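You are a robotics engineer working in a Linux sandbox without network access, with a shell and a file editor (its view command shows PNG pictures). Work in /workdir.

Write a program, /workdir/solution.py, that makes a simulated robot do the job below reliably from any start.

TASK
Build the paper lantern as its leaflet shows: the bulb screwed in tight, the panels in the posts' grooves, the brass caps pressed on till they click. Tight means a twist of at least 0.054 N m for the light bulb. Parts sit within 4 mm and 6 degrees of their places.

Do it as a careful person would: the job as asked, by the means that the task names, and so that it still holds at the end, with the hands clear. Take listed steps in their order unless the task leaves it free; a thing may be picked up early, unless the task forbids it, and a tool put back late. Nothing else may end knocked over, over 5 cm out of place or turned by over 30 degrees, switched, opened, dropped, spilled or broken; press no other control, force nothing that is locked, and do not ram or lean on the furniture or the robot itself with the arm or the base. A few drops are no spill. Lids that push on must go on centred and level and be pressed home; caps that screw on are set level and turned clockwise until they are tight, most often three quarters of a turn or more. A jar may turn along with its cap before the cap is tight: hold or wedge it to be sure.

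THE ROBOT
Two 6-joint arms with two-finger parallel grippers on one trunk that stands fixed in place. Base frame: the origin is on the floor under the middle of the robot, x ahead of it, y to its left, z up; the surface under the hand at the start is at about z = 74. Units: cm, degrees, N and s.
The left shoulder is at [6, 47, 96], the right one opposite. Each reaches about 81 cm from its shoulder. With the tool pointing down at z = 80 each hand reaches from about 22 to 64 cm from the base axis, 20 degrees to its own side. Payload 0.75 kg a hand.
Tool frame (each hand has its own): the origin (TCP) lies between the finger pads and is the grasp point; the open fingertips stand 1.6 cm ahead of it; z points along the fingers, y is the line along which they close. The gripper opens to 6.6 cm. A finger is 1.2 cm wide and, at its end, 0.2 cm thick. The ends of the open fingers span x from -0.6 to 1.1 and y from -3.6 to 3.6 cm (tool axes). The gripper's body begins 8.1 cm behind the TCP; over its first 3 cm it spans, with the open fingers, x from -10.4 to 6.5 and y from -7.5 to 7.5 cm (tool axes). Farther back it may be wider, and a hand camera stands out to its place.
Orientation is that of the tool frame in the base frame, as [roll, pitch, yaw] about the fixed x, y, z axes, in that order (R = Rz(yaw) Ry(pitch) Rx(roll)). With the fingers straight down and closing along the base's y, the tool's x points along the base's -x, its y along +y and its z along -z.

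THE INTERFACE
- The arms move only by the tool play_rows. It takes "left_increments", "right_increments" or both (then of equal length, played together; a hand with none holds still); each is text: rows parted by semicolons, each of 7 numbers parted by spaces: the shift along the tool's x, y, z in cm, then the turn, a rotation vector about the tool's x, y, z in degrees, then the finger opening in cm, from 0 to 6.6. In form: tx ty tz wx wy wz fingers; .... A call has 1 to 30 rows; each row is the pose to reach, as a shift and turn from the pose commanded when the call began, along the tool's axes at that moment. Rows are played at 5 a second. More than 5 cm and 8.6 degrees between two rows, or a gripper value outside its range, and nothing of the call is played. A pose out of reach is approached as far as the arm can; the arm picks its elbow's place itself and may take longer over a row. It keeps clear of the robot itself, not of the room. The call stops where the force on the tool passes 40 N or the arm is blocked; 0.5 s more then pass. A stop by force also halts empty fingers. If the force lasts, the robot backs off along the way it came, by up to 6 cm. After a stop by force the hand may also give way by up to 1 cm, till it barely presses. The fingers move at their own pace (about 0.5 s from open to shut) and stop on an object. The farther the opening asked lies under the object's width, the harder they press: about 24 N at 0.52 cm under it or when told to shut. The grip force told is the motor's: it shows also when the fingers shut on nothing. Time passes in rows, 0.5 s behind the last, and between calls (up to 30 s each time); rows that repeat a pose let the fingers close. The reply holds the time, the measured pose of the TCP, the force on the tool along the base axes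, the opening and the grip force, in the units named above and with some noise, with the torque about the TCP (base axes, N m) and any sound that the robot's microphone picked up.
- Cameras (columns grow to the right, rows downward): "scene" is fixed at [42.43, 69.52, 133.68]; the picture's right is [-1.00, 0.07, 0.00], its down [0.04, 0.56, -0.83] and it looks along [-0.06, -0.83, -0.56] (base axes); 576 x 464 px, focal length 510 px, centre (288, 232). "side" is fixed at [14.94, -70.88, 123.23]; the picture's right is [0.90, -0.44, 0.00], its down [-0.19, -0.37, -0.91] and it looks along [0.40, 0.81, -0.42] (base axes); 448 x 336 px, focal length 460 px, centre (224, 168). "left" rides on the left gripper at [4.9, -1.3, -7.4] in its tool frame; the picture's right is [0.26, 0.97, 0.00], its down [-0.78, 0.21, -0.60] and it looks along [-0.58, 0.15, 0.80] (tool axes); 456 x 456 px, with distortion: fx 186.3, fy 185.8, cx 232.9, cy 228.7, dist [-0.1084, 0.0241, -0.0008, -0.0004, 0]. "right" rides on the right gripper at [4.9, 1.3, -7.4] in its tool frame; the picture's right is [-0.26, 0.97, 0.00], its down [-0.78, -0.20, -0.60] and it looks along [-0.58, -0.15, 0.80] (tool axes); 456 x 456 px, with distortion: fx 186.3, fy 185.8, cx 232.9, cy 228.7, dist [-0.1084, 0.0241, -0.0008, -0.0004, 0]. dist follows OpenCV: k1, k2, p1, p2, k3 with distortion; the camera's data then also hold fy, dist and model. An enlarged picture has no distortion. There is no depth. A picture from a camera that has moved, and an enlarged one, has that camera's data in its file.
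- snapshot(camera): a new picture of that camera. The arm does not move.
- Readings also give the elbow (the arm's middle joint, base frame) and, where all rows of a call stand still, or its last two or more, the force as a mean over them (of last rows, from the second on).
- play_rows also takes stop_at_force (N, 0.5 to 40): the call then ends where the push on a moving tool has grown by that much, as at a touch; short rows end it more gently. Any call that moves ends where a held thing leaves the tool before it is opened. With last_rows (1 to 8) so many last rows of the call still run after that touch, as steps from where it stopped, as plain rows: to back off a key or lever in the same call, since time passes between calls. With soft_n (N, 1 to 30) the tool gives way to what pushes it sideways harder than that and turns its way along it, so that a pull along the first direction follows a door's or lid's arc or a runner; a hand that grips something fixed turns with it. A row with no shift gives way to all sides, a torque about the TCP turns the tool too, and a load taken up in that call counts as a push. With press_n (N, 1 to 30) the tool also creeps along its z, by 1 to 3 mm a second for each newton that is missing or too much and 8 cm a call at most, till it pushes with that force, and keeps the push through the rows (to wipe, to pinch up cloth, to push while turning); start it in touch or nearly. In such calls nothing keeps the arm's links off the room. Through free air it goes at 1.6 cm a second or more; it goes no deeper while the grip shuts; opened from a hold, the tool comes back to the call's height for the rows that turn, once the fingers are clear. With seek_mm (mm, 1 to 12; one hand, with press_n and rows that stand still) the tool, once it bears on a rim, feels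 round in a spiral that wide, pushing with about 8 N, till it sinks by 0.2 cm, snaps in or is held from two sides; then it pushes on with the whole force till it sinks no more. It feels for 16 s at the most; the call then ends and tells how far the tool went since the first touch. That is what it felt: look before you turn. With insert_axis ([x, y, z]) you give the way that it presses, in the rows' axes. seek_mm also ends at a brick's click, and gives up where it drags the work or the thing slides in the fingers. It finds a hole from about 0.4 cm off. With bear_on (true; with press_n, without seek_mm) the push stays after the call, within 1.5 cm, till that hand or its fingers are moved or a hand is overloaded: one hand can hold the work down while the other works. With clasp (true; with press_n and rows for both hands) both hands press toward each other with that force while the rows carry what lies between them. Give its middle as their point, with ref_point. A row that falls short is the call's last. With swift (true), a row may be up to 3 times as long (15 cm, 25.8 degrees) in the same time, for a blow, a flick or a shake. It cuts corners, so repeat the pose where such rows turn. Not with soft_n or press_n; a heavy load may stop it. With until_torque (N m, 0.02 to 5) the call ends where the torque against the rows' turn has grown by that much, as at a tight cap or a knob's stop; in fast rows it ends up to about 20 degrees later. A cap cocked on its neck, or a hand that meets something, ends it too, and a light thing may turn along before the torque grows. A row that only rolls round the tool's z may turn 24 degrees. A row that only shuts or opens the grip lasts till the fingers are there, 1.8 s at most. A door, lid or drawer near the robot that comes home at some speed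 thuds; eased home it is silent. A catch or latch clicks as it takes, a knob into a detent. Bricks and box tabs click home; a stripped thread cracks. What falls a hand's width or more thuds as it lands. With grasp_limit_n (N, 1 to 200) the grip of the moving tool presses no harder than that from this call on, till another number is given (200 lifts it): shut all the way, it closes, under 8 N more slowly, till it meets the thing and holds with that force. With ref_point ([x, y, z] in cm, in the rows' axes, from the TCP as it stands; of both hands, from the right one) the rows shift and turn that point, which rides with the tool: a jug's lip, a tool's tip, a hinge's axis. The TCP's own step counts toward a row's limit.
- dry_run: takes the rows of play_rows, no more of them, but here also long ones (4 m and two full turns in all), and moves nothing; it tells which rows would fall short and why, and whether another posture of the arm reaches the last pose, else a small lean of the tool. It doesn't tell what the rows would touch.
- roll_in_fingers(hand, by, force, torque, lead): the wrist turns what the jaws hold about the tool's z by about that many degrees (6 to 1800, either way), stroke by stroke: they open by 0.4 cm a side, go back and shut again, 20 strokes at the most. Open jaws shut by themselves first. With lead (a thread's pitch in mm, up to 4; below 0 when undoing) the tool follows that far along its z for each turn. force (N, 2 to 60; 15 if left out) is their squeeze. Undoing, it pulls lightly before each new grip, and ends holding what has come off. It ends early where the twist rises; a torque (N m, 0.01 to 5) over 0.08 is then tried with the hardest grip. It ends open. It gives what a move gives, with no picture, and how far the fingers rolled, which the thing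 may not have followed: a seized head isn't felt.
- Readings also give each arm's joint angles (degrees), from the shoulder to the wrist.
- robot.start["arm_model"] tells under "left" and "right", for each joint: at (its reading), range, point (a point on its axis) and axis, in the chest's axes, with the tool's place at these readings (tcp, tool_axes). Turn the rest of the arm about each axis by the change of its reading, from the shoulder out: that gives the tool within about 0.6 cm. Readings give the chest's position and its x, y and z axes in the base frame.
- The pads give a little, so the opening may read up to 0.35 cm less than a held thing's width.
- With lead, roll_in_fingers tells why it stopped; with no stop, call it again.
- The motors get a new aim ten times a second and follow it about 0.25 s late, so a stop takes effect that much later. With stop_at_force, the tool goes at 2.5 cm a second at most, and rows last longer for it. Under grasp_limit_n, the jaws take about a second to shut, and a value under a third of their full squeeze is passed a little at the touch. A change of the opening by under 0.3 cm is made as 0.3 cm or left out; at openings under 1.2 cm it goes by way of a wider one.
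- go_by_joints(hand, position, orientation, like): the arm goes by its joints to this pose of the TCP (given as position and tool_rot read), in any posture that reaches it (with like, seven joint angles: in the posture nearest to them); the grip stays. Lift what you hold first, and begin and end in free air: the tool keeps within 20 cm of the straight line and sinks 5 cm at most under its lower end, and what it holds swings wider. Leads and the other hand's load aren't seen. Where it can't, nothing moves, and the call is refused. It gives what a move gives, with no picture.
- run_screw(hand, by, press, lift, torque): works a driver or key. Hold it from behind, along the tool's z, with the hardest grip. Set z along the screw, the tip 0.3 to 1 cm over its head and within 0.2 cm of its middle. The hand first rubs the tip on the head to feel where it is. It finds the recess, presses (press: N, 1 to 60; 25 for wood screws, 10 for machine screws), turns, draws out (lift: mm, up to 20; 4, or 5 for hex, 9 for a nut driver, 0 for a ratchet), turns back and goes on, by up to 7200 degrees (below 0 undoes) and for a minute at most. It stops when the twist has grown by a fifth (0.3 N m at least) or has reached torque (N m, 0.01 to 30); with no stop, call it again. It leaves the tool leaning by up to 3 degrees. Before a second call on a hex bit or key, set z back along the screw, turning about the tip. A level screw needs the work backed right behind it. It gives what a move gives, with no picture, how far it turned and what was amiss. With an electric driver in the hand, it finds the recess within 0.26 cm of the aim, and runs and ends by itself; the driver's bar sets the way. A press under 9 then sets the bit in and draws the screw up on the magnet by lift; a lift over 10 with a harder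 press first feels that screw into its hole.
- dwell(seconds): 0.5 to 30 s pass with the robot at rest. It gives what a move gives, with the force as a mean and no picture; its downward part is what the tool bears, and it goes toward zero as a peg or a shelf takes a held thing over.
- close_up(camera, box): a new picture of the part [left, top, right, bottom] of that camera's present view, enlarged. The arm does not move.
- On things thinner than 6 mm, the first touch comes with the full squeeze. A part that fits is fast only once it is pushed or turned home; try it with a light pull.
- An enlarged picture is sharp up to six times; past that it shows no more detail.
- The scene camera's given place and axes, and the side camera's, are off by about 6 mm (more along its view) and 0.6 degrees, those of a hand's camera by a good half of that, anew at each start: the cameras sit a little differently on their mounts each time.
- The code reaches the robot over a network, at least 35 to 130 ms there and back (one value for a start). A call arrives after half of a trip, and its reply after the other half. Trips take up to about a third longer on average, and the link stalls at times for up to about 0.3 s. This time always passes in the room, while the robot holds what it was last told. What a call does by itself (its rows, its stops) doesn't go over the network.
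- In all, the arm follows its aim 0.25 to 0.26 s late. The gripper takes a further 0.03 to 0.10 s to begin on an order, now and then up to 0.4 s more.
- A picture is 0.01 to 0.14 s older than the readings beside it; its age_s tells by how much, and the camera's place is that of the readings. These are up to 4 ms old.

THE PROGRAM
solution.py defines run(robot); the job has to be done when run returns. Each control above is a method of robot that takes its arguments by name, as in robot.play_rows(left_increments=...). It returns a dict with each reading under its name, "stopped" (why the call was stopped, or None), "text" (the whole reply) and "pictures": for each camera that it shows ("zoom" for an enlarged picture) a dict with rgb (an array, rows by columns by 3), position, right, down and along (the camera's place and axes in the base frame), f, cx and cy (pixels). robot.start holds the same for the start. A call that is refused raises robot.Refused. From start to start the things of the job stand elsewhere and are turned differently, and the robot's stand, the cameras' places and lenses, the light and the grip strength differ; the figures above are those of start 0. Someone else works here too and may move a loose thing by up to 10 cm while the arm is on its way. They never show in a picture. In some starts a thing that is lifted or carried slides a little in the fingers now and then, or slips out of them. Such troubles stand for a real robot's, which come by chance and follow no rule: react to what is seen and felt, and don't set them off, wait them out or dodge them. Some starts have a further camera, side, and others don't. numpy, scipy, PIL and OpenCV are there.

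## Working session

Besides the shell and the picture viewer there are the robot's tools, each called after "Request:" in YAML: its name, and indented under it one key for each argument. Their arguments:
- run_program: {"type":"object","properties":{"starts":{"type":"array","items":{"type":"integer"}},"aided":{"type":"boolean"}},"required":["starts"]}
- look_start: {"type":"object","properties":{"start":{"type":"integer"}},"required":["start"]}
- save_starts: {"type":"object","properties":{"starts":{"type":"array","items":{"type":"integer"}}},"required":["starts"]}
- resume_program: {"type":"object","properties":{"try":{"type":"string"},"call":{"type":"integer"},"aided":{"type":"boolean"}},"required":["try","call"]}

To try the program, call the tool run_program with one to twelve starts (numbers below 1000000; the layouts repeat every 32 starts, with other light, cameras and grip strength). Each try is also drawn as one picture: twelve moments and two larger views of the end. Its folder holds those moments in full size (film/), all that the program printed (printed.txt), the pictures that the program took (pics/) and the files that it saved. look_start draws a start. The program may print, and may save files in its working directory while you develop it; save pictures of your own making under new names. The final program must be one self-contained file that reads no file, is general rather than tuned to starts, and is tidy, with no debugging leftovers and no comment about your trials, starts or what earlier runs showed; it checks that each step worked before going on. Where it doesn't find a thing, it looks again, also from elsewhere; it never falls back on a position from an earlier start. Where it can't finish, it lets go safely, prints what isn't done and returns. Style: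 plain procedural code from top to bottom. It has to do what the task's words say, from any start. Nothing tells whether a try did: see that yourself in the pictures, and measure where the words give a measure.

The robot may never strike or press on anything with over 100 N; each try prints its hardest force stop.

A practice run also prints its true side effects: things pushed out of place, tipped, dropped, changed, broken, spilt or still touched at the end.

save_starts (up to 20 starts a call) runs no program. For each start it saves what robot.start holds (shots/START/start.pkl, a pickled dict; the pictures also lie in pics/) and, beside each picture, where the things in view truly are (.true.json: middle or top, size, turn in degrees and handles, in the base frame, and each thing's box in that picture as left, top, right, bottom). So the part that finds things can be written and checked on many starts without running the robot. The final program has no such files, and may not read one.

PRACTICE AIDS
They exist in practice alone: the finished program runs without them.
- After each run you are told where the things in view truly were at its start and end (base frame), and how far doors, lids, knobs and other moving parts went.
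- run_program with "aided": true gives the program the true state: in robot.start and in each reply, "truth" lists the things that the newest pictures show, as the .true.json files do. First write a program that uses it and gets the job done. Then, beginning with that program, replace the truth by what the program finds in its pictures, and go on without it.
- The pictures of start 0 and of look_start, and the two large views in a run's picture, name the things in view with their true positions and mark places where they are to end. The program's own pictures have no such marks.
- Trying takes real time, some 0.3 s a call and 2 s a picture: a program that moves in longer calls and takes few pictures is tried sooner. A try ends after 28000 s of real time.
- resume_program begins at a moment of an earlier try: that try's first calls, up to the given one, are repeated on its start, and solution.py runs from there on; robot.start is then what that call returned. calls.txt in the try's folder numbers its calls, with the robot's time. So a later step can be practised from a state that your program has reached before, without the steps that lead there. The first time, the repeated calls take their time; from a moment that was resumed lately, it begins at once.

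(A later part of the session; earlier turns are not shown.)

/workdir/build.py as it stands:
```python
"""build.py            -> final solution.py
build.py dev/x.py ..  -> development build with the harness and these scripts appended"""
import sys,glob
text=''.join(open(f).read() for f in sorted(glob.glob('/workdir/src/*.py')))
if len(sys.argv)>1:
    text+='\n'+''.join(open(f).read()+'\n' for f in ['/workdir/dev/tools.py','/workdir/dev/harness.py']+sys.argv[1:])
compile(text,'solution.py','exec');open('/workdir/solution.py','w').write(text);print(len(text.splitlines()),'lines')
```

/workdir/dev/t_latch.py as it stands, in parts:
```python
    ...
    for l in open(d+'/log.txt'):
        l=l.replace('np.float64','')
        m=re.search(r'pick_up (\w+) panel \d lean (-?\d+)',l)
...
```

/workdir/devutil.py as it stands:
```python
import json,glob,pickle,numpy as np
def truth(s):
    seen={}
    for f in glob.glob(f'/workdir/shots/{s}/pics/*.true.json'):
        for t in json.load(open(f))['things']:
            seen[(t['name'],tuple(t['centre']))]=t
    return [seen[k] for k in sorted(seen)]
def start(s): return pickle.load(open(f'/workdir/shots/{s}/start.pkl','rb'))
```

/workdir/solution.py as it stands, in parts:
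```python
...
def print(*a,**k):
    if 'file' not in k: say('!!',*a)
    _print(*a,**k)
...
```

Request:
run_program:
  starts: [171,172,173,174,175,176,177,178,156,157,158,159]

```text
start 171: the program ran to its end; ended at 1350 s after 769 calls; force stops 0; side effects: none; picture: runs/059_start171/film.png
truly, at the start (base frame, cm): lantern base middle [52.7, 3.0, 76.4], turned 27.0 degrees; lantern post middle [35.5, 23.3, 82.8], turned -90.0 degrees; lantern post middle [35.5, 18.1, 82.8], turned 90.0 degrees; lantern post middle [35.5, 12.9, 82.8], turned 0.0 degrees; lantern post middle [35.5, 7.7, 82.8], turned -90.0 degrees; paper panel middle [47.3, 20.0, 81.1], turned -90.0 degrees; paper panel middle [51.7, 20.0, 81.1], turned -90.0 degrees; paper panel middle [55.3, 20.0, 81.1], turned -90.0 degrees; paper panel middle [59.7, 20.0, 81.1], turned -90.0 degrees; lantern top frame middle [58.6, -17.8, 76.3], turned -104.0 degrees; light bulb middle [31.4, -21.2, 75.5], turned -94.0 degrees; brass post cap middle [43.3, -9.9, 74.8], turned -25.0 degrees; brass post cap middle [34.1, -9.7, 74.8], turned -156.0 degrees; brass post cap middle [40.7, 1.0, 74.8], turned -93.0 degrees; brass post cap middle [44.3, -21.7, 74.8], turned -77.0 degrees; yellow valve middle [36.6, -29.2, 78.2], turned -90.0 degrees
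truly, at the end (base frame, cm): lantern base middle [45.3, 6.5, 76.4], turned 0.0 degrees; lantern post middle [39.9, 11.9, 83.6], turned -90.0 degrees; lantern post middle [50.7, 1.1, 83.6], turned 90.0 degrees; lantern post middle [50.6, 11.9, 83.6], turned 180.0 degrees; lantern post middle [39.9, 1.1, 83.6], turned 0.0 degrees; paper panel middle [39.9, 6.5, 83.5], turned 90.0 degrees; paper panel middle [45.2, 11.9, 83.5], turned -180.0 degrees; paper panel middle [45.3, 1.1, 83.5], turned 0.0 degrees; paper panel middle [50.7, 6.5, 83.5], turned -89.0 degrees; lantern top frame middle [45.3, 6.5, 92.6], turned -90.0 degrees; light bulb middle [45.3, 6.5, 80.7], turned -81.0 degrees; brass post cap middle [50.7, 1.1, 92.7], turned -90.0 degrees; brass post cap middle [50.6, 11.9, 92.7], turned 110.0 degrees; brass post cap middle [39.9, 1.1, 92.7], turned 43.0 degrees; brass post cap middle [39.9, 11.9, 92.6], turned -152.0 degrees; tube shield middle [36.6, -34.7, 78.3], turned 90.0 degrees
Trouble: cap 4 is not where it was.
Trouble: cap 3 lies the other way round in the hand.
The lantern is built.

start 172: the program ran to its end; ended at 1192 s after 617 calls; force stops 0; side effects: none; picture: runs/059_start172/film.png
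truly, at the start (base frame, cm): lantern base middle [51.8, -2.5, 76.4], turned 150.0 degrees; lantern post middle [30.5, 18.3, 82.8], turned -90.0 degrees; lantern post middle [30.5, 13.1, 82.8], turned 90.0 degrees; lantern post middle [30.5, 7.9, 82.8], turned 0.0 degrees; lantern post middle [30.5, 2.7, 82.8], turned -90.0 degrees; paper panel middle [42.3, 15.0, 81.1], turned -90.0 degrees; paper panel middle [46.7, 15.0, 81.1], turned -90.0 degrees; paper panel middle [50.3, 15.0, 81.1], turned -90.0 degrees; paper panel middle [54.7, 15.0, 81.1], turned -90.0 degrees; lantern top frame middle [54.6, -23.7, 76.3], turned -98.0 degrees; light bulb middle [36.7, -28.2, 75.5], turned -79.0 degrees; brass post cap middle [36.0, 8.3, 74.8], turned 7.0 degrees; brass post cap middle [32.1, -17.7, 74.8], turned 87.0 degrees; brass post cap middle [36.4, -0.3, 74.8], turned -51.0 degrees; brass post cap middle [35.2, -9.4, 74.8], turned 171.0 degrees; white valve middle [37.2, -34.3, 78.2], turned -90.0 degrees
truly, at the end (base frame, cm): lantern base middle [40.3, -1.9, 76.4], turned 178.0 degrees; lantern post middle [34.8, -7.2, 83.6], turned -2.0 degrees; lantern post middle [45.5, -7.5, 83.6], turned 89.0 degrees; lantern post middle [45.8, 3.3, 83.6], turned 178.0 degrees; lantern post middle [35.0, 3.6, 83.6], turned -91.0 degrees; paper panel middle [34.9, -1.8, 83.5], turned -91.0 degrees; paper panel middle [40.4, 3.5, 83.5], turned -2.0 degrees; paper panel middle [40.2, -7.3, 83.5], turned -1.0 degrees; paper panel middle [45.7, -2.1, 83.5], turned -92.0 degrees; lantern top frame middle [40.3, -1.9, 92.6], turned 88.0 degrees; light bulb middle [40.3, -1.9, 80.7], turned -115.0 degrees; brass post cap middle [45.9, 3.4, 92.7], turned 66.0 degrees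; brass post cap middle [34.8, -7.2, 92.7], turned -167.0 degrees; brass post cap middle [45.5, -7.5, 92.7], turned -47.0 degrees; brass post cap middle [35.0, 3.6, 92.7], turned -168.0 degrees; yellow valve middle [31.6, -34.3, 78.2], turned -90.0 degrees
Trouble: cap 4 has moved.
The lantern is built.

start 173: the program ran to its end; ended at 1219 s after 693 calls; force stops 0; side effects: none; picture: runs/059_start173/film.png
truly, at the start (base frame, cm): lantern base middle [50.0, -0.4, 76.4], turned 179.0 degrees; lantern post middle [35.5, 23.3, 82.8], turned -90.0 degrees; lantern post middle [35.5, 18.1, 82.8], turned 90.0 degrees; lantern post middle [35.5, 12.9, 82.8], turned 0.0 degrees; lantern post middle [35.5, 7.7, 82.8], turned -90.0 degrees; paper panel middle [47.3, 20.0, 81.1], turned -90.0 degrees; paper panel middle [51.7, 20.0, 81.1], turned -90.0 degrees; paper panel middle [55.3, 20.0, 81.1], turned -90.0 degrees; paper panel middle [59.7, 20.0, 81.1], turned -90.0 degrees; lantern top frame middle [53.1, -17.3, 76.3], turned 9.0 degrees; light bulb middle [29.3, -25.6, 75.5], turned -150.0 degrees; brass post cap middle [30.6, 0.2, 74.8], turned 121.0 degrees; brass post cap middle [37.6, 1.0, 74.8], turned 24.0 degrees; brass post cap middle [28.3, 15.4, 74.8], turned 30.0 degrees; brass post cap middle [62.3, -5.6, 74.8], turned 78.0 degrees; yellow valve middle [36.6, -29.3, 78.2], turned -90.0 degrees
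truly, at the end (base frame, cm): lantern base middle [45.9, 6.1, 76.4], turned 179.0 degrees; lantern post middle [51.4, 11.5, 83.6], turned 179.0 degrees; lantern post middle [51.3, 0.7, 83.6], turned 89.0 degrees; lantern post middle [40.6, 11.6, 83.6], turned -91.0 degrees; lantern post middle [40.4, 0.8, 83.6], turned 0.0 degrees; paper panel middle [45.8, 0.7, 83.5], turned 0.0 degrees; paper panel middle [45.9, 11.6, 83.5], turned 180.0 degrees; paper panel middle [40.5, 6.2, 83.5], turned -91.0 degrees; paper panel middle [51.3, 6.2, 83.5], turned -91.0 degrees; lantern top frame middle [45.9, 6.2, 92.6], turned 89.0 degrees; light bulb middle [45.9, 6.1, 80.7], turned -65.0 degrees; brass post cap middle [51.4, 11.5, 92.7], turned 56.0 degrees; brass post cap middle [51.3, 0.7, 92.7], turned -120.0 degrees; brass post cap middle [40.6, 11.6, 92.7], turned 96.0 degrees; brass post cap middle [40.4, 0.8, 92.7], turned -89.0 degrees; tube shield middle [36.6, -34.8, 78.3], turned 90.0 degrees
Trouble: frame is no longer in the hand.
The lantern is built.

start 174: the program ran to its end; ended at 1165 s after 581 calls; force stops 0; side effects: none; picture: runs/059_start174/film.png
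truly, at the start (base frame, cm): lantern base middle [48.0, -2.2, 76.4], turned -92.0 degrees; lantern post middle [30.5, 18.3, 82.8], turned -90.0 degrees; lantern post middle [30.5, 13.1, 82.8], turned 90.0 degrees; lantern post middle [30.5, 7.9, 82.8], turned 0.0 degrees; lantern post middle [30.5, 2.7, 82.8], turned -90.0 degrees; paper panel middle [42.3, 15.0, 81.1], turned -90.0 degrees; paper panel middle [46.7, 15.0, 81.1], turned -90.0 degrees; paper panel middle [50.3, 15.0, 81.1], turned -90.0 degrees; paper panel middle [54.7, 15.0, 81.1], turned -90.0 degrees; lantern top frame middle [52.6, -21.3, 76.3], turned -173.0 degrees; light bulb middle [39.5, -24.4, 75.5], turned -67.0 degrees; brass post cap middle [27.9, 32.7, 74.8], turned 4.0 degrees; brass post cap middle [30.9, -5.8, 74.8], turned 115.0 degrees; brass post cap middle [60.6, 0.8, 74.8], turned 99.0 degrees; brass post cap middle [31.2, -17.9, 74.8], turned -138.0 degrees; yellow valve middle [31.6, -34.3, 78.2], turned -90.0 degrees
truly, at the end (base frame, cm): lantern base middle [40.5, -1.7, 76.4], turned -104.0 degrees; lantern post middle [36.5, 4.8, 83.6], turned -104.0 degrees; lantern post middle [44.5, -8.2, 83.6], turned 77.0 degrees; lantern post middle [47.0, 2.3, 83.6], turned 166.0 degrees; lantern post middle [34.0, -5.7, 83.6], turned -14.0 degrees; paper panel middle [35.3, -0.4, 83.5], turned -103.0 degrees; paper panel middle [45.7, -3.0, 83.5], turned -104.0 degrees; paper panel middle [39.3, -7.0, 83.5], turned -14.0 degrees; paper panel middle [41.7, 3.5, 83.5], turned -14.0 degrees; lantern top frame middle [40.6, -1.7, 92.6], turned -104.0 degrees; light bulb middle [40.5, -1.7, 80.7], turned -66.0 degrees; brass post cap middle [36.5, 4.8, 92.7], turned -141.0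 degrees; brass post cap middle [47.0, 2.3, 92.7], turned -120.0 degrees; brass post cap middle [34.0, -5.7, 92.7], turned 171.0 degrees; brass post cap middle [44.5, -8.2, 92.7], turned -75.0 degrees; yellow valve middle [31.6, -34.3, 78.2], turned -90.0 degrees
Trouble: base is not where it was.
The lantern is built.

start 175: the program ran to its end; ended at 1283 s after 694 calls; force stops 0; side effects: none; picture: runs/059_start175/film.png
truly, at the start (base frame, cm): lantern base middle [40.8, 0.3, 76.4], turned 174.0 degrees; lantern post middle [30.5, 23.3, 82.8], turned -90.0 degrees; lantern post middle [30.5, 18.1, 82.8], turned 90.0 degrees; lantern post middle [30.5, 12.9, 82.8], turned 0.0 degrees; lantern post middle [30.5, 7.7, 82.8], turned -90.0 degrees; paper panel middle [42.3, 20.0, 81.1], turned -90.0 degrees; paper panel middle [46.7, 20.0, 81.1], turned -90.0 degrees; paper panel middle [50.3, 20.0, 81.1], turned -90.0 degrees; paper panel middle [54.7, 20.0, 81.1], turned -90.0 degrees; lantern top frame middle [51.3, -18.0, 76.3], turned -166.0 degrees; light bulb middle [58.9, 4.7, 75.5], turned -24.0 degrees; brass post cap middle [25.6, -2.0, 74.8], turned 65.0 degrees; brass post cap middle [38.4, -12.2, 74.8], turned 103.0 degrees; brass post cap middle [60.3, -4.4, 74.8], turned 159.0 degrees; brass post cap middle [27.2, -9.4, 74.8], turned -122.0 degrees; yellow valve middle [31.6, -29.2, 78.2], turned -90.0 degrees
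truly, at the end (base frame, cm): lantern base middle [40.3, 6.5, 76.4], turned 179.0 degrees; lantern post middle [34.8, 1.2, 83.6], turned -1.0 degrees; lantern post middle [35.0, 12.0, 83.6], turned -92.0 degrees; lantern post middle [45.9, 11.8, 83.6], turned 179.0 degrees; lantern post middle [45.6, 1.0, 83.6], turned 88.0 degrees; paper panel middle [34.9, 6.6, 83.5], turned 89.0 degrees; paper panel middle [45.7, 6.4, 83.5], turned -91.0 degrees; paper panel middle [40.5, 11.9, 83.5], turned 179.0 degrees; paper panel middle [40.2, 1.1, 83.5], turned -1.0 degrees; lantern top frame middle [40.3, 6.5, 92.6], turned 89.0 degrees; light bulb middle [40.3, 6.5, 80.7], turned -82.0 degrees; brass post cap middle [45.9, 11.8, 92.7], turned 102.0 degrees; brass post cap middle [34.8, 1.2, 92.7], turned -136.0 degrees; brass post cap middle [45.7, 0.9, 92.7], turned -77.0 degrees; brass post cap middle [35.0, 12.1, 92.7], turned -156.0 degrees; tube shield middle [31.6, -34.7, 78.3], turned 90.0 degrees
Trouble: cap 2 is not where it was.
The lantern is built.

start 176: the program ran to its end; ended at 1274 s after 685 calls; force stops 0; side effects: none; picture: runs/059_start176/film.png
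truly, at the start (base frame, cm): lantern base middle [53.2, 0.3, 76.4], turned 87.0 degrees; lantern post middle [35.5, 23.3, 82.8], turned -90.0 degrees; lantern post middle [35.5, 18.1, 82.8], turned 90.0 degrees; lantern post middle [35.5, 12.9, 82.8], turned 0.0 degrees; lantern post middle [35.5, 7.7, 82.8], turned -90.0 degrees; paper panel middle [47.3, 20.0, 81.1], turned -90.0 degrees; paper panel middle [51.7, 20.0, 81.1], turned -90.0 degrees; paper panel middle [55.3, 20.0, 81.1], turned -90.0 degrees; paper panel middle [59.7, 20.0, 81.1], turned -90.0 degrees; lantern top frame middle [53.8, -18.5, 76.3], turned 100.0 degrees; light bulb middle [34.6, -23.0, 75.5], turned 4.0 degrees; brass post cap middle [34.4, -12.9, 74.8], turned 46.0 degrees; brass post cap middle [36.5, -7.2, 74.8], turned 4.0 degrees; brass post cap middle [34.4, -3.0, 74.8], turned -36.0 degrees; brass post cap middle [42.5, -19.0, 74.8], turned -48.0 degrees; carousel column middle [33.5, 63.0, 77.6], turned 90.0 degrees
truly, at the end (base frame, cm): lantern base middle [45.3, 6.4, 76.4], turned 89.0 degrees; lantern post middle [50.8, 11.7, 83.6], turned 179.0 degrees; lantern post middle [50.6, 0.9, 83.6], turned 89.0 degrees; lantern post middle [40.1, 11.9, 83.6], turned -91.0 degrees; lantern post middle [39.8, 1.1, 83.6], turned -1.0 degrees; paper panel middle [45.4, 11.8, 83.5], turned 179.0 degrees; paper panel middle [39.9, 6.5, 83.5], turned 89.0 degrees; paper panel middle [50.7, 6.4, 83.5], turned -92.0 degrees; paper panel middle [45.1, 1.0, 83.5], turned -1.0 degrees; lantern top frame middle [45.3, 6.4, 92.6], turned 88.0 degrees; light bulb middle [45.3, 6.4, 80.7], turned -90.0 degrees; brass post cap middle [39.8, 1.1, 92.7], turned -153.0 degrees; brass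 post cap middle [40.1, 11.9, 92.7], turned -151.0 degrees; brass post cap middle [50.8, 11.7, 92.7], turned 90.0 degrees; brass post cap middle [50.5, 0.9, 92.7], turned -109.0 degrees; tube shield middle [36.6, -34.8, 78.3], turned 90.0 degrees
The lantern is built.

start 177: the program ran to its end; ended at 1096 s after 604 calls; force stops 0; side effects: none; picture: runs/059_start177/film.png
truly, at the start (base frame, cm): lantern base middle [49.4, -19.3, 76.4], turned -80.0 degrees; lantern post middle [35.5, 3.3, 82.8], turned -90.0 degrees; lantern post middle [35.5, -1.9, 82.8], turned 90.0 degrees; lantern post middle [35.5, -7.1, 82.8], turned 0.0 degrees; lantern post middle [35.5, -12.3, 82.8], turned -90.0 degrees; paper panel middle [47.3, 0.0, 81.1], turned -90.0 degrees; paper panel middle [51.7, 0.0, 81.1], turned -90.0 degrees; paper panel middle [55.3, 0.0, 81.1], turned -90.0 degrees; paper panel middle [59.7, 0.0, 81.1], turned -90.0 degrees; lantern top frame middle [48.1, -37.4, 76.3], turned 83.0 degrees; light bulb middle [33.8, -43.7, 75.5], turned -18.0 degrees; brass post cap middle [37.1, -25.3, 74.8], turned 101.0 degrees; brass post cap middle [41.4, 4.9, 74.8], turned 79.0 degrees; brass post cap middle [62.6, -22.9, 74.8], turned 136.0 degrees; brass post cap middle [65.8, -8.9, 74.8], turned -98.0 degrees; orange cassette case middle [44.8, 65.2, 79.8], turned -90.0 degrees
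truly, at the end (base frame, cm): lantern base middle [45.1, -18.1, 76.4], turned -121.0 degrees; lantern post middle [37.6, -20.0, 83.6], turned -31.0 degrees; lantern post middle [43.3, -10.7, 83.6], turned -121.0 degrees; lantern post middle [52.5, -16.3, 83.6], turned 149.0 degrees; lantern post middle [46.9, -25.6, 83.6], turned 59.0 degrees; paper panel middle [42.3, -22.8, 83.5], turned -31.0 degrees; paper panel middle [40.5, -15.3, 83.5], turned -121.0 degrees; paper panel middle [49.7, -20.9, 83.5], turned -121.0 degrees; paper panel middle [47.9, -13.5, 83.5], turned -31.0 degrees; lantern top frame middle [45.1, -18.2, 92.6], turned -121.0 degrees; light bulb middle [45.1, -18.1, 80.7], turned -83.0 degrees; brass post cap middle [37.6, -20.0, 92.7], turned 179.0 degrees; brass post cap middle [43.3, -10.7, 92.7], turned 89.0 degrees; brass post cap middle [52.5, -16.3, 92.7], turned -89.0 degrees; brass post cap middle [46.9, -25.6, 92.7], turned -101.0 degrees
The lantern is built.

start 178: the program ran to its end; ended at 1188 s after 633 calls; force stops 0; side effects: none; picture: runs/059_start178/film.png
truly, at the start (base frame, cm): lantern base middle [45.1, -6.9, 76.4], turned -92.0 degrees; lantern post middle [30.5, 13.3, 82.8], turned -90.0 degrees; lantern post middle [30.5, 8.1, 82.8], turned 90.0 degrees; lantern post middle [30.5, 2.9, 82.8], turned 0.0 degrees; lantern post middle [30.5, -2.3, 82.8], turned -90.0 degrees; paper panel middle [42.3, 10.0, 81.1], turned -90.0 degrees; paper panel middle [46.7, 10.0, 81.1], turned -90.0 degrees; paper panel middle [50.3, 10.0, 81.1], turned -90.0 degrees; paper panel middle [54.7, 10.0, 81.1], turned -90.0 degrees; lantern top frame middle [45.0, -24.8, 76.3], turned -168.0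 degrees; light bulb middle [30.4, -19.8, 75.5], turned 132.0 degrees; brass post cap middle [61.2, -21.2, 74.8], turned -30.0 degrees; brass post cap middle [60.6, -13.9, 74.8], turned 156.0 degrees; brass post cap middle [31.5, -9.1, 74.8], turned 93.0 degrees; brass post cap middle [25.6, -13.1, 74.8], turned -77.0 degrees; yellow valve middle [31.6, -39.3, 78.2], turned -90.0 degrees
truly, at the end (base frame, cm): lantern base middle [41.7, -3.7, 76.4], turned -93.0 degrees; lantern post middle [36.5, 1.9, 83.6], turned -93.0 degrees; lantern post middle [47.3, 1.4, 83.6], turned 177.0 degrees; lantern post middle [46.8, -9.4, 83.6], turned 87.0 degrees; lantern post middle [36.0, -8.9, 83.6], turned -3.0 degrees; paper panel middle [41.3, -9.2, 83.5], turned 178.0 degrees; paper panel middle [47.1, -4.0, 83.5], turned -93.0 degrees; paper panel middle [36.3, -3.5, 83.5], turned -93.0 degrees; paper panel middle [41.9, 1.7, 83.5], turned -3.0 degrees; lantern top frame middle [41.7, -3.8, 92.6], turned -92.0 degrees; light bulb middle [41.7, -3.7, 80.7], turned -93.0 degrees; brass post cap middle [36.0, -8.9, 92.7], turned 137.0 degrees; brass post cap middle [46.8, -9.4, 92.7], turned -113.0 degrees; brass post cap middle [36.5, 1.9, 92.7], turned 171.0 degrees; brass post cap middle [47.3, 1.4, 92.7], turned -90.0 degrees; yellow valve middle [31.6, -39.3, 78.2], turned -90.0 degrees
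The lantern is built.

start 156: the program ran to its end; ended at 1327 s after 743 calls; force stops 0; side effects: none; picture: runs/059_start156/film.png
truly, at the start (base frame, cm): lantern base middle [48.3, -1.4, 76.4], turned -2.0 degrees; lantern post middle [30.5, 18.3, 82.8], turned -90.0 degrees; lantern post middle [30.5, 13.1, 82.8], turned 90.0 degrees; lantern post middle [30.5, 7.9, 82.8], turned 0.0 degrees; lantern post middle [30.5, 2.7, 82.8], turned -90.0 degrees; paper panel middle [42.3, 15.0, 81.1], turned -90.0 degrees; paper panel middle [46.7, 15.0, 81.1], turned -90.0 degrees; paper panel middle [50.3, 15.0, 81.1], turned -90.0 degrees; paper panel middle [54.7, 15.0, 81.1], turned -90.0 degrees; lantern top frame middle [42.6, -20.7, 76.3], turned -177.0 degrees; light bulb middle [30.0, -16.2, 75.5], turned -24.0 degrees; brass post cap middle [59.6, -8.4, 74.8], turned -128.0 degrees; brass post cap middle [30.9, -6.9, 74.8], turned -98.0 degrees; brass post cap middle [37.3, 14.5, 74.8], turned 132.0 degrees; brass post cap middle [35.5, -9.6, 74.8], turned 35.0 degrees; yellow valve middle [31.6, -34.3, 78.2], turned -90.0 degrees
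truly, at the end (base frame, cm): lantern base middle [39.7, 2.5, 76.4], turned 0.0 degrees; lantern post middle [34.3, -2.9, 83.6], turned 0.0 degrees; lantern post middle [45.1, 7.9, 83.6], turned 180.0 degrees; lantern post middle [45.1, -2.9, 83.6], turned 90.0 degrees; lantern post middle [34.3, 7.9, 83.6], turned -90.0 degrees; paper panel middle [39.6, 7.9, 83.5], turned 0.0 degrees; paper panel middle [39.8, -2.9, 83.5], turned 0.0 degrees; paper panel middle [34.3, 2.5, 83.5], turned -89.0 degrees; paper panel middle [45.1, 2.5, 83.5], turned -89.0 degrees; lantern top frame middle [39.7, 2.5, 92.6], turned 90.0 degrees; light bulb middle [39.7, 2.5, 80.7], turned -102.0 degrees; brass post cap middle [34.3, 7.9, 92.7], turned -165.0 degrees; brass post cap middle [45.1, -2.9, 92.7], turned -108.0 degrees; brass post cap middle [45.0, 7.9, 92.7], turned 90.0 degrees; brass post cap middle [34.4, -2.9, 92.7], turned -80.0 degrees; yellow valve middle [31.6, -34.3, 78.2], turned -90.0 degrees
Trouble: bulb is no longer in the hand.
The lantern is built.

start 157: the program ran to its end; ended at 1317 s after 677 calls; force stops 0; side effects: none; picture: runs/059_start157/film.png
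truly, at the start (base frame, cm): lantern base middle [53.6, 0.0, 76.4], turned -89.0 degrees; lantern post middle [35.5, 23.3, 82.8], turned -90.0 degrees; lantern post middle [35.5, 18.1, 82.8], turned 90.0 degrees; lantern post middle [35.5, 12.9, 82.8], turned 0.0 degrees; lantern post middle [35.5, 7.7, 82.8], turned -90.0 degrees; paper panel middle [47.3, 20.0, 81.1], turned -90.0 degrees; paper panel middle [51.7, 20.0, 81.1], turned -90.0 degrees; paper panel middle [55.3, 20.0, 81.1], turned -90.0 degrees; paper panel middle [59.7, 20.0, 81.1], turned -90.0 degrees; lantern top frame middle [50.8, -16.1, 76.3], turned 95.0 degrees; light bulb middle [33.7, -23.0, 75.5], turned -156.0 degrees; brass post cap middle [37.1, 0.3, 74.8], turned 43.0 degrees; brass post cap middle [28.7, 14.5, 74.8], turned 146.0 degrees; brass post cap middle [37.4, -10.2, 74.8], turned 79.0 degrees; brass post cap middle [45.2, 10.7, 74.8], turned 129.0 degrees; yellow valve middle [36.6, -29.2, 78.2], turned -90.0 degrees
truly, at the end (base frame, cm): lantern base middle [46.4, 7.1, 76.4], turned -90.0 degrees; lantern post middle [51.8, 12.5, 83.6], turned -180.0 degrees; lantern post middle [51.9, 1.7, 83.6], turned 90.0 degrees; lantern post middle [41.0, 12.5, 83.6], turned -89.0 degrees; lantern post middle [41.0, 1.7, 83.6], turned 0.0 degrees; paper panel middle [46.5, 12.5, 83.5], turned 0.0 degrees; paper panel middle [51.8, 7.1, 83.5], turned -90.0 degrees; paper panel middle [41.0, 7.1, 83.5], turned -90.0 degrees; paper panel middle [46.5, 1.7, 83.5], turned 0.0 degrees; lantern top frame middle [46.4, 7.1, 92.6], turned -90.0 degrees; light bulb middle [46.4, 7.1, 80.7], turned -78.0 degrees; brass post cap middle [41.0, 12.5, 92.7], turned -134.0 degrees; brass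 post cap middle [51.8, 12.5, 92.7], turned 62.0 degrees; brass post cap middle [41.0, 1.7, 92.7], turned -154.0 degrees; brass post cap middle [51.9, 1.7, 92.7], turned -102.0 degrees; tube shield middle [36.6, -34.7, 78.3], turned 90.0 degrees
Trouble: cap 4 is no longer in the hand.
The lantern is built.

start 158: the program ran to its end; ended at 1335 s after 709 calls; force stops 0; side effects: none; picture: runs/059_start158/film.png
truly, at the start (base frame, cm): lantern base middle [50.0, 2.1, 76.4], turned 8.0 degrees; lantern post middle [30.5, 23.3, 82.8], turned -90.0 degrees; lantern post middle [30.5, 18.1, 82.8], turned 90.0 degrees; lantern post middle [30.5, 12.9, 82.8], turned 0.0 degrees; lantern post middle [30.5, 7.7, 82.8], turned -90.0 degrees; paper panel middle [42.3, 20.0, 81.1], turned -90.0 degrees; paper panel middle [46.7, 20.0, 81.1], turned -90.0 degrees; paper panel middle [50.3, 20.0, 81.1], turned -90.0 degrees; paper panel middle [54.7, 20.0, 81.1], turned -90.0 degrees; lantern top frame middle [48.2, -15.4, 76.3], turned -10.0 degrees; light bulb middle [35.4, 0.3, 75.5], turned 40.0 degrees; brass post cap middle [36.6, -8.6, 74.8], turned 164.0 degrees; brass post cap middle [26.7, -2.1, 74.8], turned -17.0 degrees; brass post cap middle [36.5, 15.4, 74.8], turned 167.0 degrees; brass post cap middle [28.2, -10.8, 74.8], turned -178.0 degrees; carousel platter middle [44.5, 41.5, 76.3], turned -90.0 degrees
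truly, at the end (base frame, cm): lantern base middle [39.8, 3.9, 76.4], turned 0.0 degrees; lantern post middle [45.2, 9.3, 83.6], turned -180.0 degrees; lantern post middle [45.2, -1.5, 83.6], turned 90.0 degrees; lantern post middle [34.4, -1.6, 83.6], turned 0.0 degrees; lantern post middle [34.4, 9.3, 83.6], turned -90.0 degrees; paper panel middle [39.8, 9.3, 83.5], turned 0.0 degrees; paper panel middle [34.4, 3.9, 83.5], turned 90.0 degrees; paper panel middle [39.8, -1.5, 83.5], turned 0.0 degrees; paper panel middle [45.2, 3.9, 83.5], turned -89.0 degrees; lantern top frame middle [39.9, 3.9, 92.6], turned 90.0 degrees; light bulb middle [39.8, 3.9, 80.7], turned -54.0 degrees; brass post cap middle [34.4, 9.3, 92.7], turned -76.0 degrees; brass post cap middle [45.2, -1.5, 92.7], turned -91.0 degrees; brass post cap middle [45.2, 9.3, 92.7], turned 44.0 degrees; brass post cap middle [34.4, -1.6, 92.7], turned -175.0 degrees; tube shield middle [31.6, -34.7, 78.3], turned 90.0 degrees
The lantern is built.

start 159: the program ran to its end; ended at 1312 s after 686 calls; force stops 0; side effects: none; picture: runs/059_start159/film.png
truly, at the start (base frame, cm): lantern base middle [48.6, -9.2, 76.4], turned -84.0 degrees; lantern post middle [35.5, 13.3, 82.8], turned -90.0 degrees; lantern post middle [35.5, 8.1, 82.8], turned 90.0 degrees; lantern post middle [35.5, 2.9, 82.8], turned 0.0 degrees; lantern post middle [35.5, -2.3, 82.8], turned -90.0 degrees; paper panel middle [47.3, 10.0, 81.1], turned -90.0 degrees; paper panel middle [51.7, 10.0, 81.1], turned -90.0 degrees; paper panel middle [55.3, 10.0, 81.1], turned -90.0 degrees; paper panel middle [59.7, 10.0, 81.1], turned -90.0 degrees; lantern top frame middle [53.5, -25.5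, 76.3], turned -90.0 degrees; light bulb middle [60.5, -10.9, 75.5], turned -152.0 degrees; brass post cap middle [42.5, 2.7, 74.8], turned -42.0 degrees; brass post cap middle [41.7, 12.2, 74.8], turned 150.0 degrees; brass post cap middle [63.8, -18.8, 74.8], turned -124.0 degrees; brass post cap middle [36.7, -22.0, 74.8], turned -36.0 degrees; yellow valve middle [36.6, -39.3, 78.2], turned -90.0 degrees
truly, at the end (base frame, cm): lantern base middle [35.6, -14.5, 76.4], turned -75.0 degrees; lantern post middle [29.0, -10.7, 83.6], turned -75.0 degrees; lantern post middle [39.4, -7.9, 83.6], turned -165.0 degrees; lantern post middle [42.2, -18.3, 83.6], turned 105.0 degrees; lantern post middle [31.8, -21.1, 83.6], turned 15.0 degrees; paper panel middle [37.0, -19.7, 83.5], turned -165.0 degrees; paper panel middle [34.2, -9.3, 83.5], turned -165.0 degrees; paper panel middle [40.8, -13.1, 83.5], turned -75.0 degrees; paper panel middle [30.4, -16.0, 83.5], turned -75.0 degrees; lantern top frame middle [35.6, -14.5, 92.6], turned 106.0 degrees; light bulb middle [35.6, -14.5, 80.7], turned -114.0 degrees; brass post cap middle [39.4, -7.9, 92.7], turned 73.0 degrees; brass post cap middle [29.0, -10.7, 92.7], turned 150.0 degrees; brass post cap middle [31.8, -21.1, 92.7], turned 151.0 degrees; brass post cap middle [42.3, -18.3, 92.7], turned -31.0 degrees
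Trouble: panel 4 is not at its seat.
Trouble: the fingers have met something.
Trouble: cap 3 is not where it was.
The lantern is built.
```

```bash
cd /workdir; diff -rq src /tmp/src_059; grep -h "cap_gap" runs/059_start171/log.txt | cut -c1-100 | tail -8; echo; n=$(grep -n "is_seated panel 4" runs/059_start159/log.txt | head -1 | cut -d: -f1); sed -n "$((n-22)),$((n+45))p" runs/059_start159/log.txt | grep -v "ease_in" | sed 's/np.float64//g' | cut -c1-170
```

```text
[571 1036s]   -> cap_gap cap 3 gap mm -0.05 sd 0.019 snaps 1
[633 1129s]   -> cap_gap cap 2 gap mm 0.26 sd 0.022 snaps 2
[732 1291s]   -> cap_gap cap 4 gap mm 0.26 sd 0.019 snaps 3
[765 1342s]   -> cap_gap cap 1 gap mm 0.63 sd 0.020 snaps 4

[386 782s]   -> line_up base sd 0.026 mm [-54.   -0.3 148.8] deg [ 0.  -0.1 90.3]
[386 782s]   -> in_grooves True [[[0.53, 0.02], [10.33, 0.18]], [[0.01, 10.25], [0.04, 0.45]]]
[389 788s] let_go left panel 4 [ 30.45 -15.53  78.65] yaw 105.4 tilt 0.2 lean 49 az -75
[392 791s]    see 392 right base q0.46 n203 s3  [ 0.01  0.   -0.05] [-0.  0.  0.]
[392 791s]    see 392 right panel 4 q0.41 n404 s14 REJECTED [-0.12 -0.01  0.55] [-0.5  0.7  0.5]
[393 791s]    see 393 left base q0.89 n228 s4  [-0.03  0.14 -0.  ] [0.1 0.2 0.1]
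[393 791s]    see 393 left panel 4 q0.58 n203 s3  [-0.02 -0.05 -0.2 ] [-0.8  0.1  0.2]
[394 791s]    see 394 scene base q0.53 n238 s4  [-0.03  0.01 -0.03] [ 0.  -0.   0.1]
[394 791s]    see 394 scene panel 4 q0.27 n210 s1 REJECTED [0.05 0.01 0.06] [-0.   0.2 -0.1]
[395 791s]    see 395 side base q0.82 n206 s3  [-0.14  0.14  0.08] [ 0.1 -0.1  0.1]
[395 791s]    see 395 side panel 4 q0.54 n123 s5  [-0.11 -0.02 -0.13] [ 0.3 -0.1  0. ]
[397 797s]    see 397 left base q0.72 n225 s3  [ 0.06  0.07 -0.18] [ 0.1  0.  -0. ]
[397 797s]    see 397 left panel 4 q0.75 n370 s16  [-0.46 -0.37  0.76] [2.  0.6 1. ]
[398 797s]    see 398 side base q0.83 n192 s1  [-0.    0.   -0.01] [ 0.  -0.1  0. ]
[398 797s]    see 398 side panel 4 q0.41 n163 s15 REJECTED [0.1  0.16 0.28] [-0.5  0.2 -0. ]
[399 797s]    see 399 scene base q0.55 n237 s2  [-0.01  0.   -0.02] [ 0. -0.  0.]
[399 797s]    see 399 scene panel 4 q0.53 n268 s6 WIDER [ 0.11 -0.15 -0.03] [ 1.3 -2.2 -2.6]
[400 797s]    see 400 right base q0.43 n210 s3  [ 0.02  0.   -0.04] [-0.  0. -0.]
[400 797s]    see 400 right panel 4 q0.61 n384 s6 WIDER [0.07 0.01 0.05] [-2.   4.1  1.1]
[400 797s]   -> is_seated panel 4 1 False mm [-2.9 -5.1  7.7] deg [ 1.3  2.6 -0.5]
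[400 797s] !! Trouble: panel 4 is not at its seat.
[400 797s] pick_up right panel 4 lean 3 az -103 at [-0.3  0.  12.1] [ 31.21 -15.73  77.54] yaw 105.0 tilt 3.0
[403 810s]    see 403 right panel 4 q0.34 n472 s5 REJECTED [ 0.05 -0.04  0.16] [-0.2 -0.6  0.2]
[404 810s]    see 404 scene panel 4 q0.57 n347 s11 WIDER [0.05 0.11 0.11] [ 2.9 -5.  -1.3]
[405 810s]    see 405 side panel 4 q0.35 n315 s7 REJECTED [ 0.1   0.12 -0.16] [ 0.1 -0.1 -0.2]
[407 814s] !! Trouble: the fingers have met something.
[409 817s] pick_up right panel 4 lean 5 az 165 at [ 0.3  0.  12.1] [ 31.09 -15.7   77.65] yaw 103.5 tilt 4.9
[412 826s]    see 412 right panel 4 q0.55 n273 s6 WIDER [-0.06  0.16 -0.26] [-3.   0.6  1.6]
[419 836s]    see 419 scene panel 4 q0.81 SLIP [ 0.09  0.05 -0.47] [ 0.4  2.1 -0.1]
[419 836s]   -> line_up None sd 0.145 mm [ 309.8 -156.   934.3] deg [  0.9   1.6 105.5]
[419 836s]   -> pick_up width 0.38
[421 838s]    see 421 scene base q0.52 n179 s0  [-0.02  0.01 -0.  ] [-0.  -0.   0.1]
[421 838s]    see 421 scene post 4 q0.83 n194 s1  [-0.01  0.01 -0.  ] [-0.2 -0.3  0.5]
[421 838s]    see 421 scene post 1 q0.81 n87 s0  [-0.01 -0.01  0.  ] [-0.   0.3 -0.3]
[421 838s]    see 421 scene panel 4 q0.67 n317 s1  [ 0.03 -0.14  0.07] [-0.3 -0.1  0. ]
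[422 838s]    see 422 right base q0.74 n86 s2  [0.1  0.14 0.12] [ 0.1 -0.2  0. ]
[422 838s]    see 422 right post 4 q0.79 n35 s6  [ 0.01  0.06 -0.02] [-0.1  0.1 -0. ]
[422 838s]    see 422 right post 1 q0.87 n22 s0  [ 0.01  0.   -0.  ] [ 0.   0.1 -0.1]
[422 838s]    see 422 right panel 4 q0.61 n177 s5  [ 0.05  0.08 -0.11] [-0.   0.1  0.1]
[422 838s]   -> line_up base sd 0.043 mm [-62.5  -4.9 195.9] deg [-0.4  0.1 79.2]
[423 840s]   -> hover mm [0.1 0.1 0.3] deg [ 0.2  0.  -0.2]
[428 854s]    see 428 scene base q0.58 n196 s0  [ 0.01  0.01 -0.  ] [ 0.  -0.   0.1]
[428 854s]    see 428 scene post 4 q0.86 n195 s1  [-0.01  0.01  0.  ] [ 0.5 -0.1 -0.5]
[428 854s]    see 428 scene post 1 q0.83 n86 s1  [ 0.01  0.01 -0.  ] [-0.1 -0.6  1. ]
[428 854s]    see 428 scene panel 4 q0.69 n270 s0  [-0.02 -0.06 -0.02] [-0.1  0.  -0. ]
[429 854s]    see 429 right base q0.66 n120 s2  [0.01 0.1  0.03] [ 0.1 -0.1  0. ]
[429 854s]    see 429 right post 4 q0.90 n18 s2  [ 0.01  0.04 -0.  ] [-0.   0.   0.2]
[429 854s]    see 429 right post 1 q0.68 n53 s3  [ 0.01 -0.02  0.01] [ 0.1  0.  -0.3]
[429 854s]    see 429 right panel 4 q0.66 n179 s1  [-0.01  0.01 -0.01] [-0.   0.   0.2]
[429 854s]   -> line_up base sd 0.041 mm [-54.1   0.4 150.7] deg [ 0.   0.1 89.9]
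[429 854s]   -> in_grooves True [[[0.53, 0.04], [10.33, 0.04]], [[0.12, 10.33], [0.03, 0.53]]]
[432 860s] let_go right panel 4 [ 30.67 -15.62  76.89] yaw 105.4 tilt 0.3 lean 2 az 116
[435 863s]    see 435 scene base q0.56 n238 s2  [-0.01 -0.01 -0.02] [ 0. -0. -0.]
[435 863s]    see 435 scene panel 4 q0.62 n175 s1  [-0.01 -0.    0.06] [-0.3  0.2 -0. ]
[436 863s]    see 436 right base q0.93 n220 s1  [ 0.05 -0.    0.02] [ 0.  -0.  -0.1]
[436 863s]    see 436 right panel 4 q0.77 n226 s0  [-0.01 -0.01  0.01] [-0.1 -0.   0. ]
[436 863s]   -> is_seated panel 4 1 True mm [-0.2 -0.1  0.7] deg [-0.3  0.2  0. ]
[436 863s] CHECKPOINT fit_next 7
```

```bash
cd /workdir && python3 build.py && awk 'length>120' solution.py | wc -l && grep -c -i -E "open\(|pickle|truth|trial|debug|todo|imwrite|\.save|sleep" solution.py; python3 - <<'E'
import ast,builtins
t=ast.parse(open('/workdir/solution.py').read())
names=[n.name for n in t.body if isinstance(n,ast.FunctionDef)]+[x.id for n in t.body if isinstance(n,ast.Assign) for x in ast.walk(n.targets[0]) if isinstance(x,ast.Name)]
used={x.id for x in ast.walk(t) if isinstance(x,ast.Name) and isinstance(x.ctx,ast.Load)}
print('unused',[n for n in names if n not in used])
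E
cp solution.py /tmp/solution_060.py; md5sum solution.py
```

```text
3112 lines
0
0
unused ['run']
fe419b8b39f51047979adf4226ea5ca8  solution.py
```

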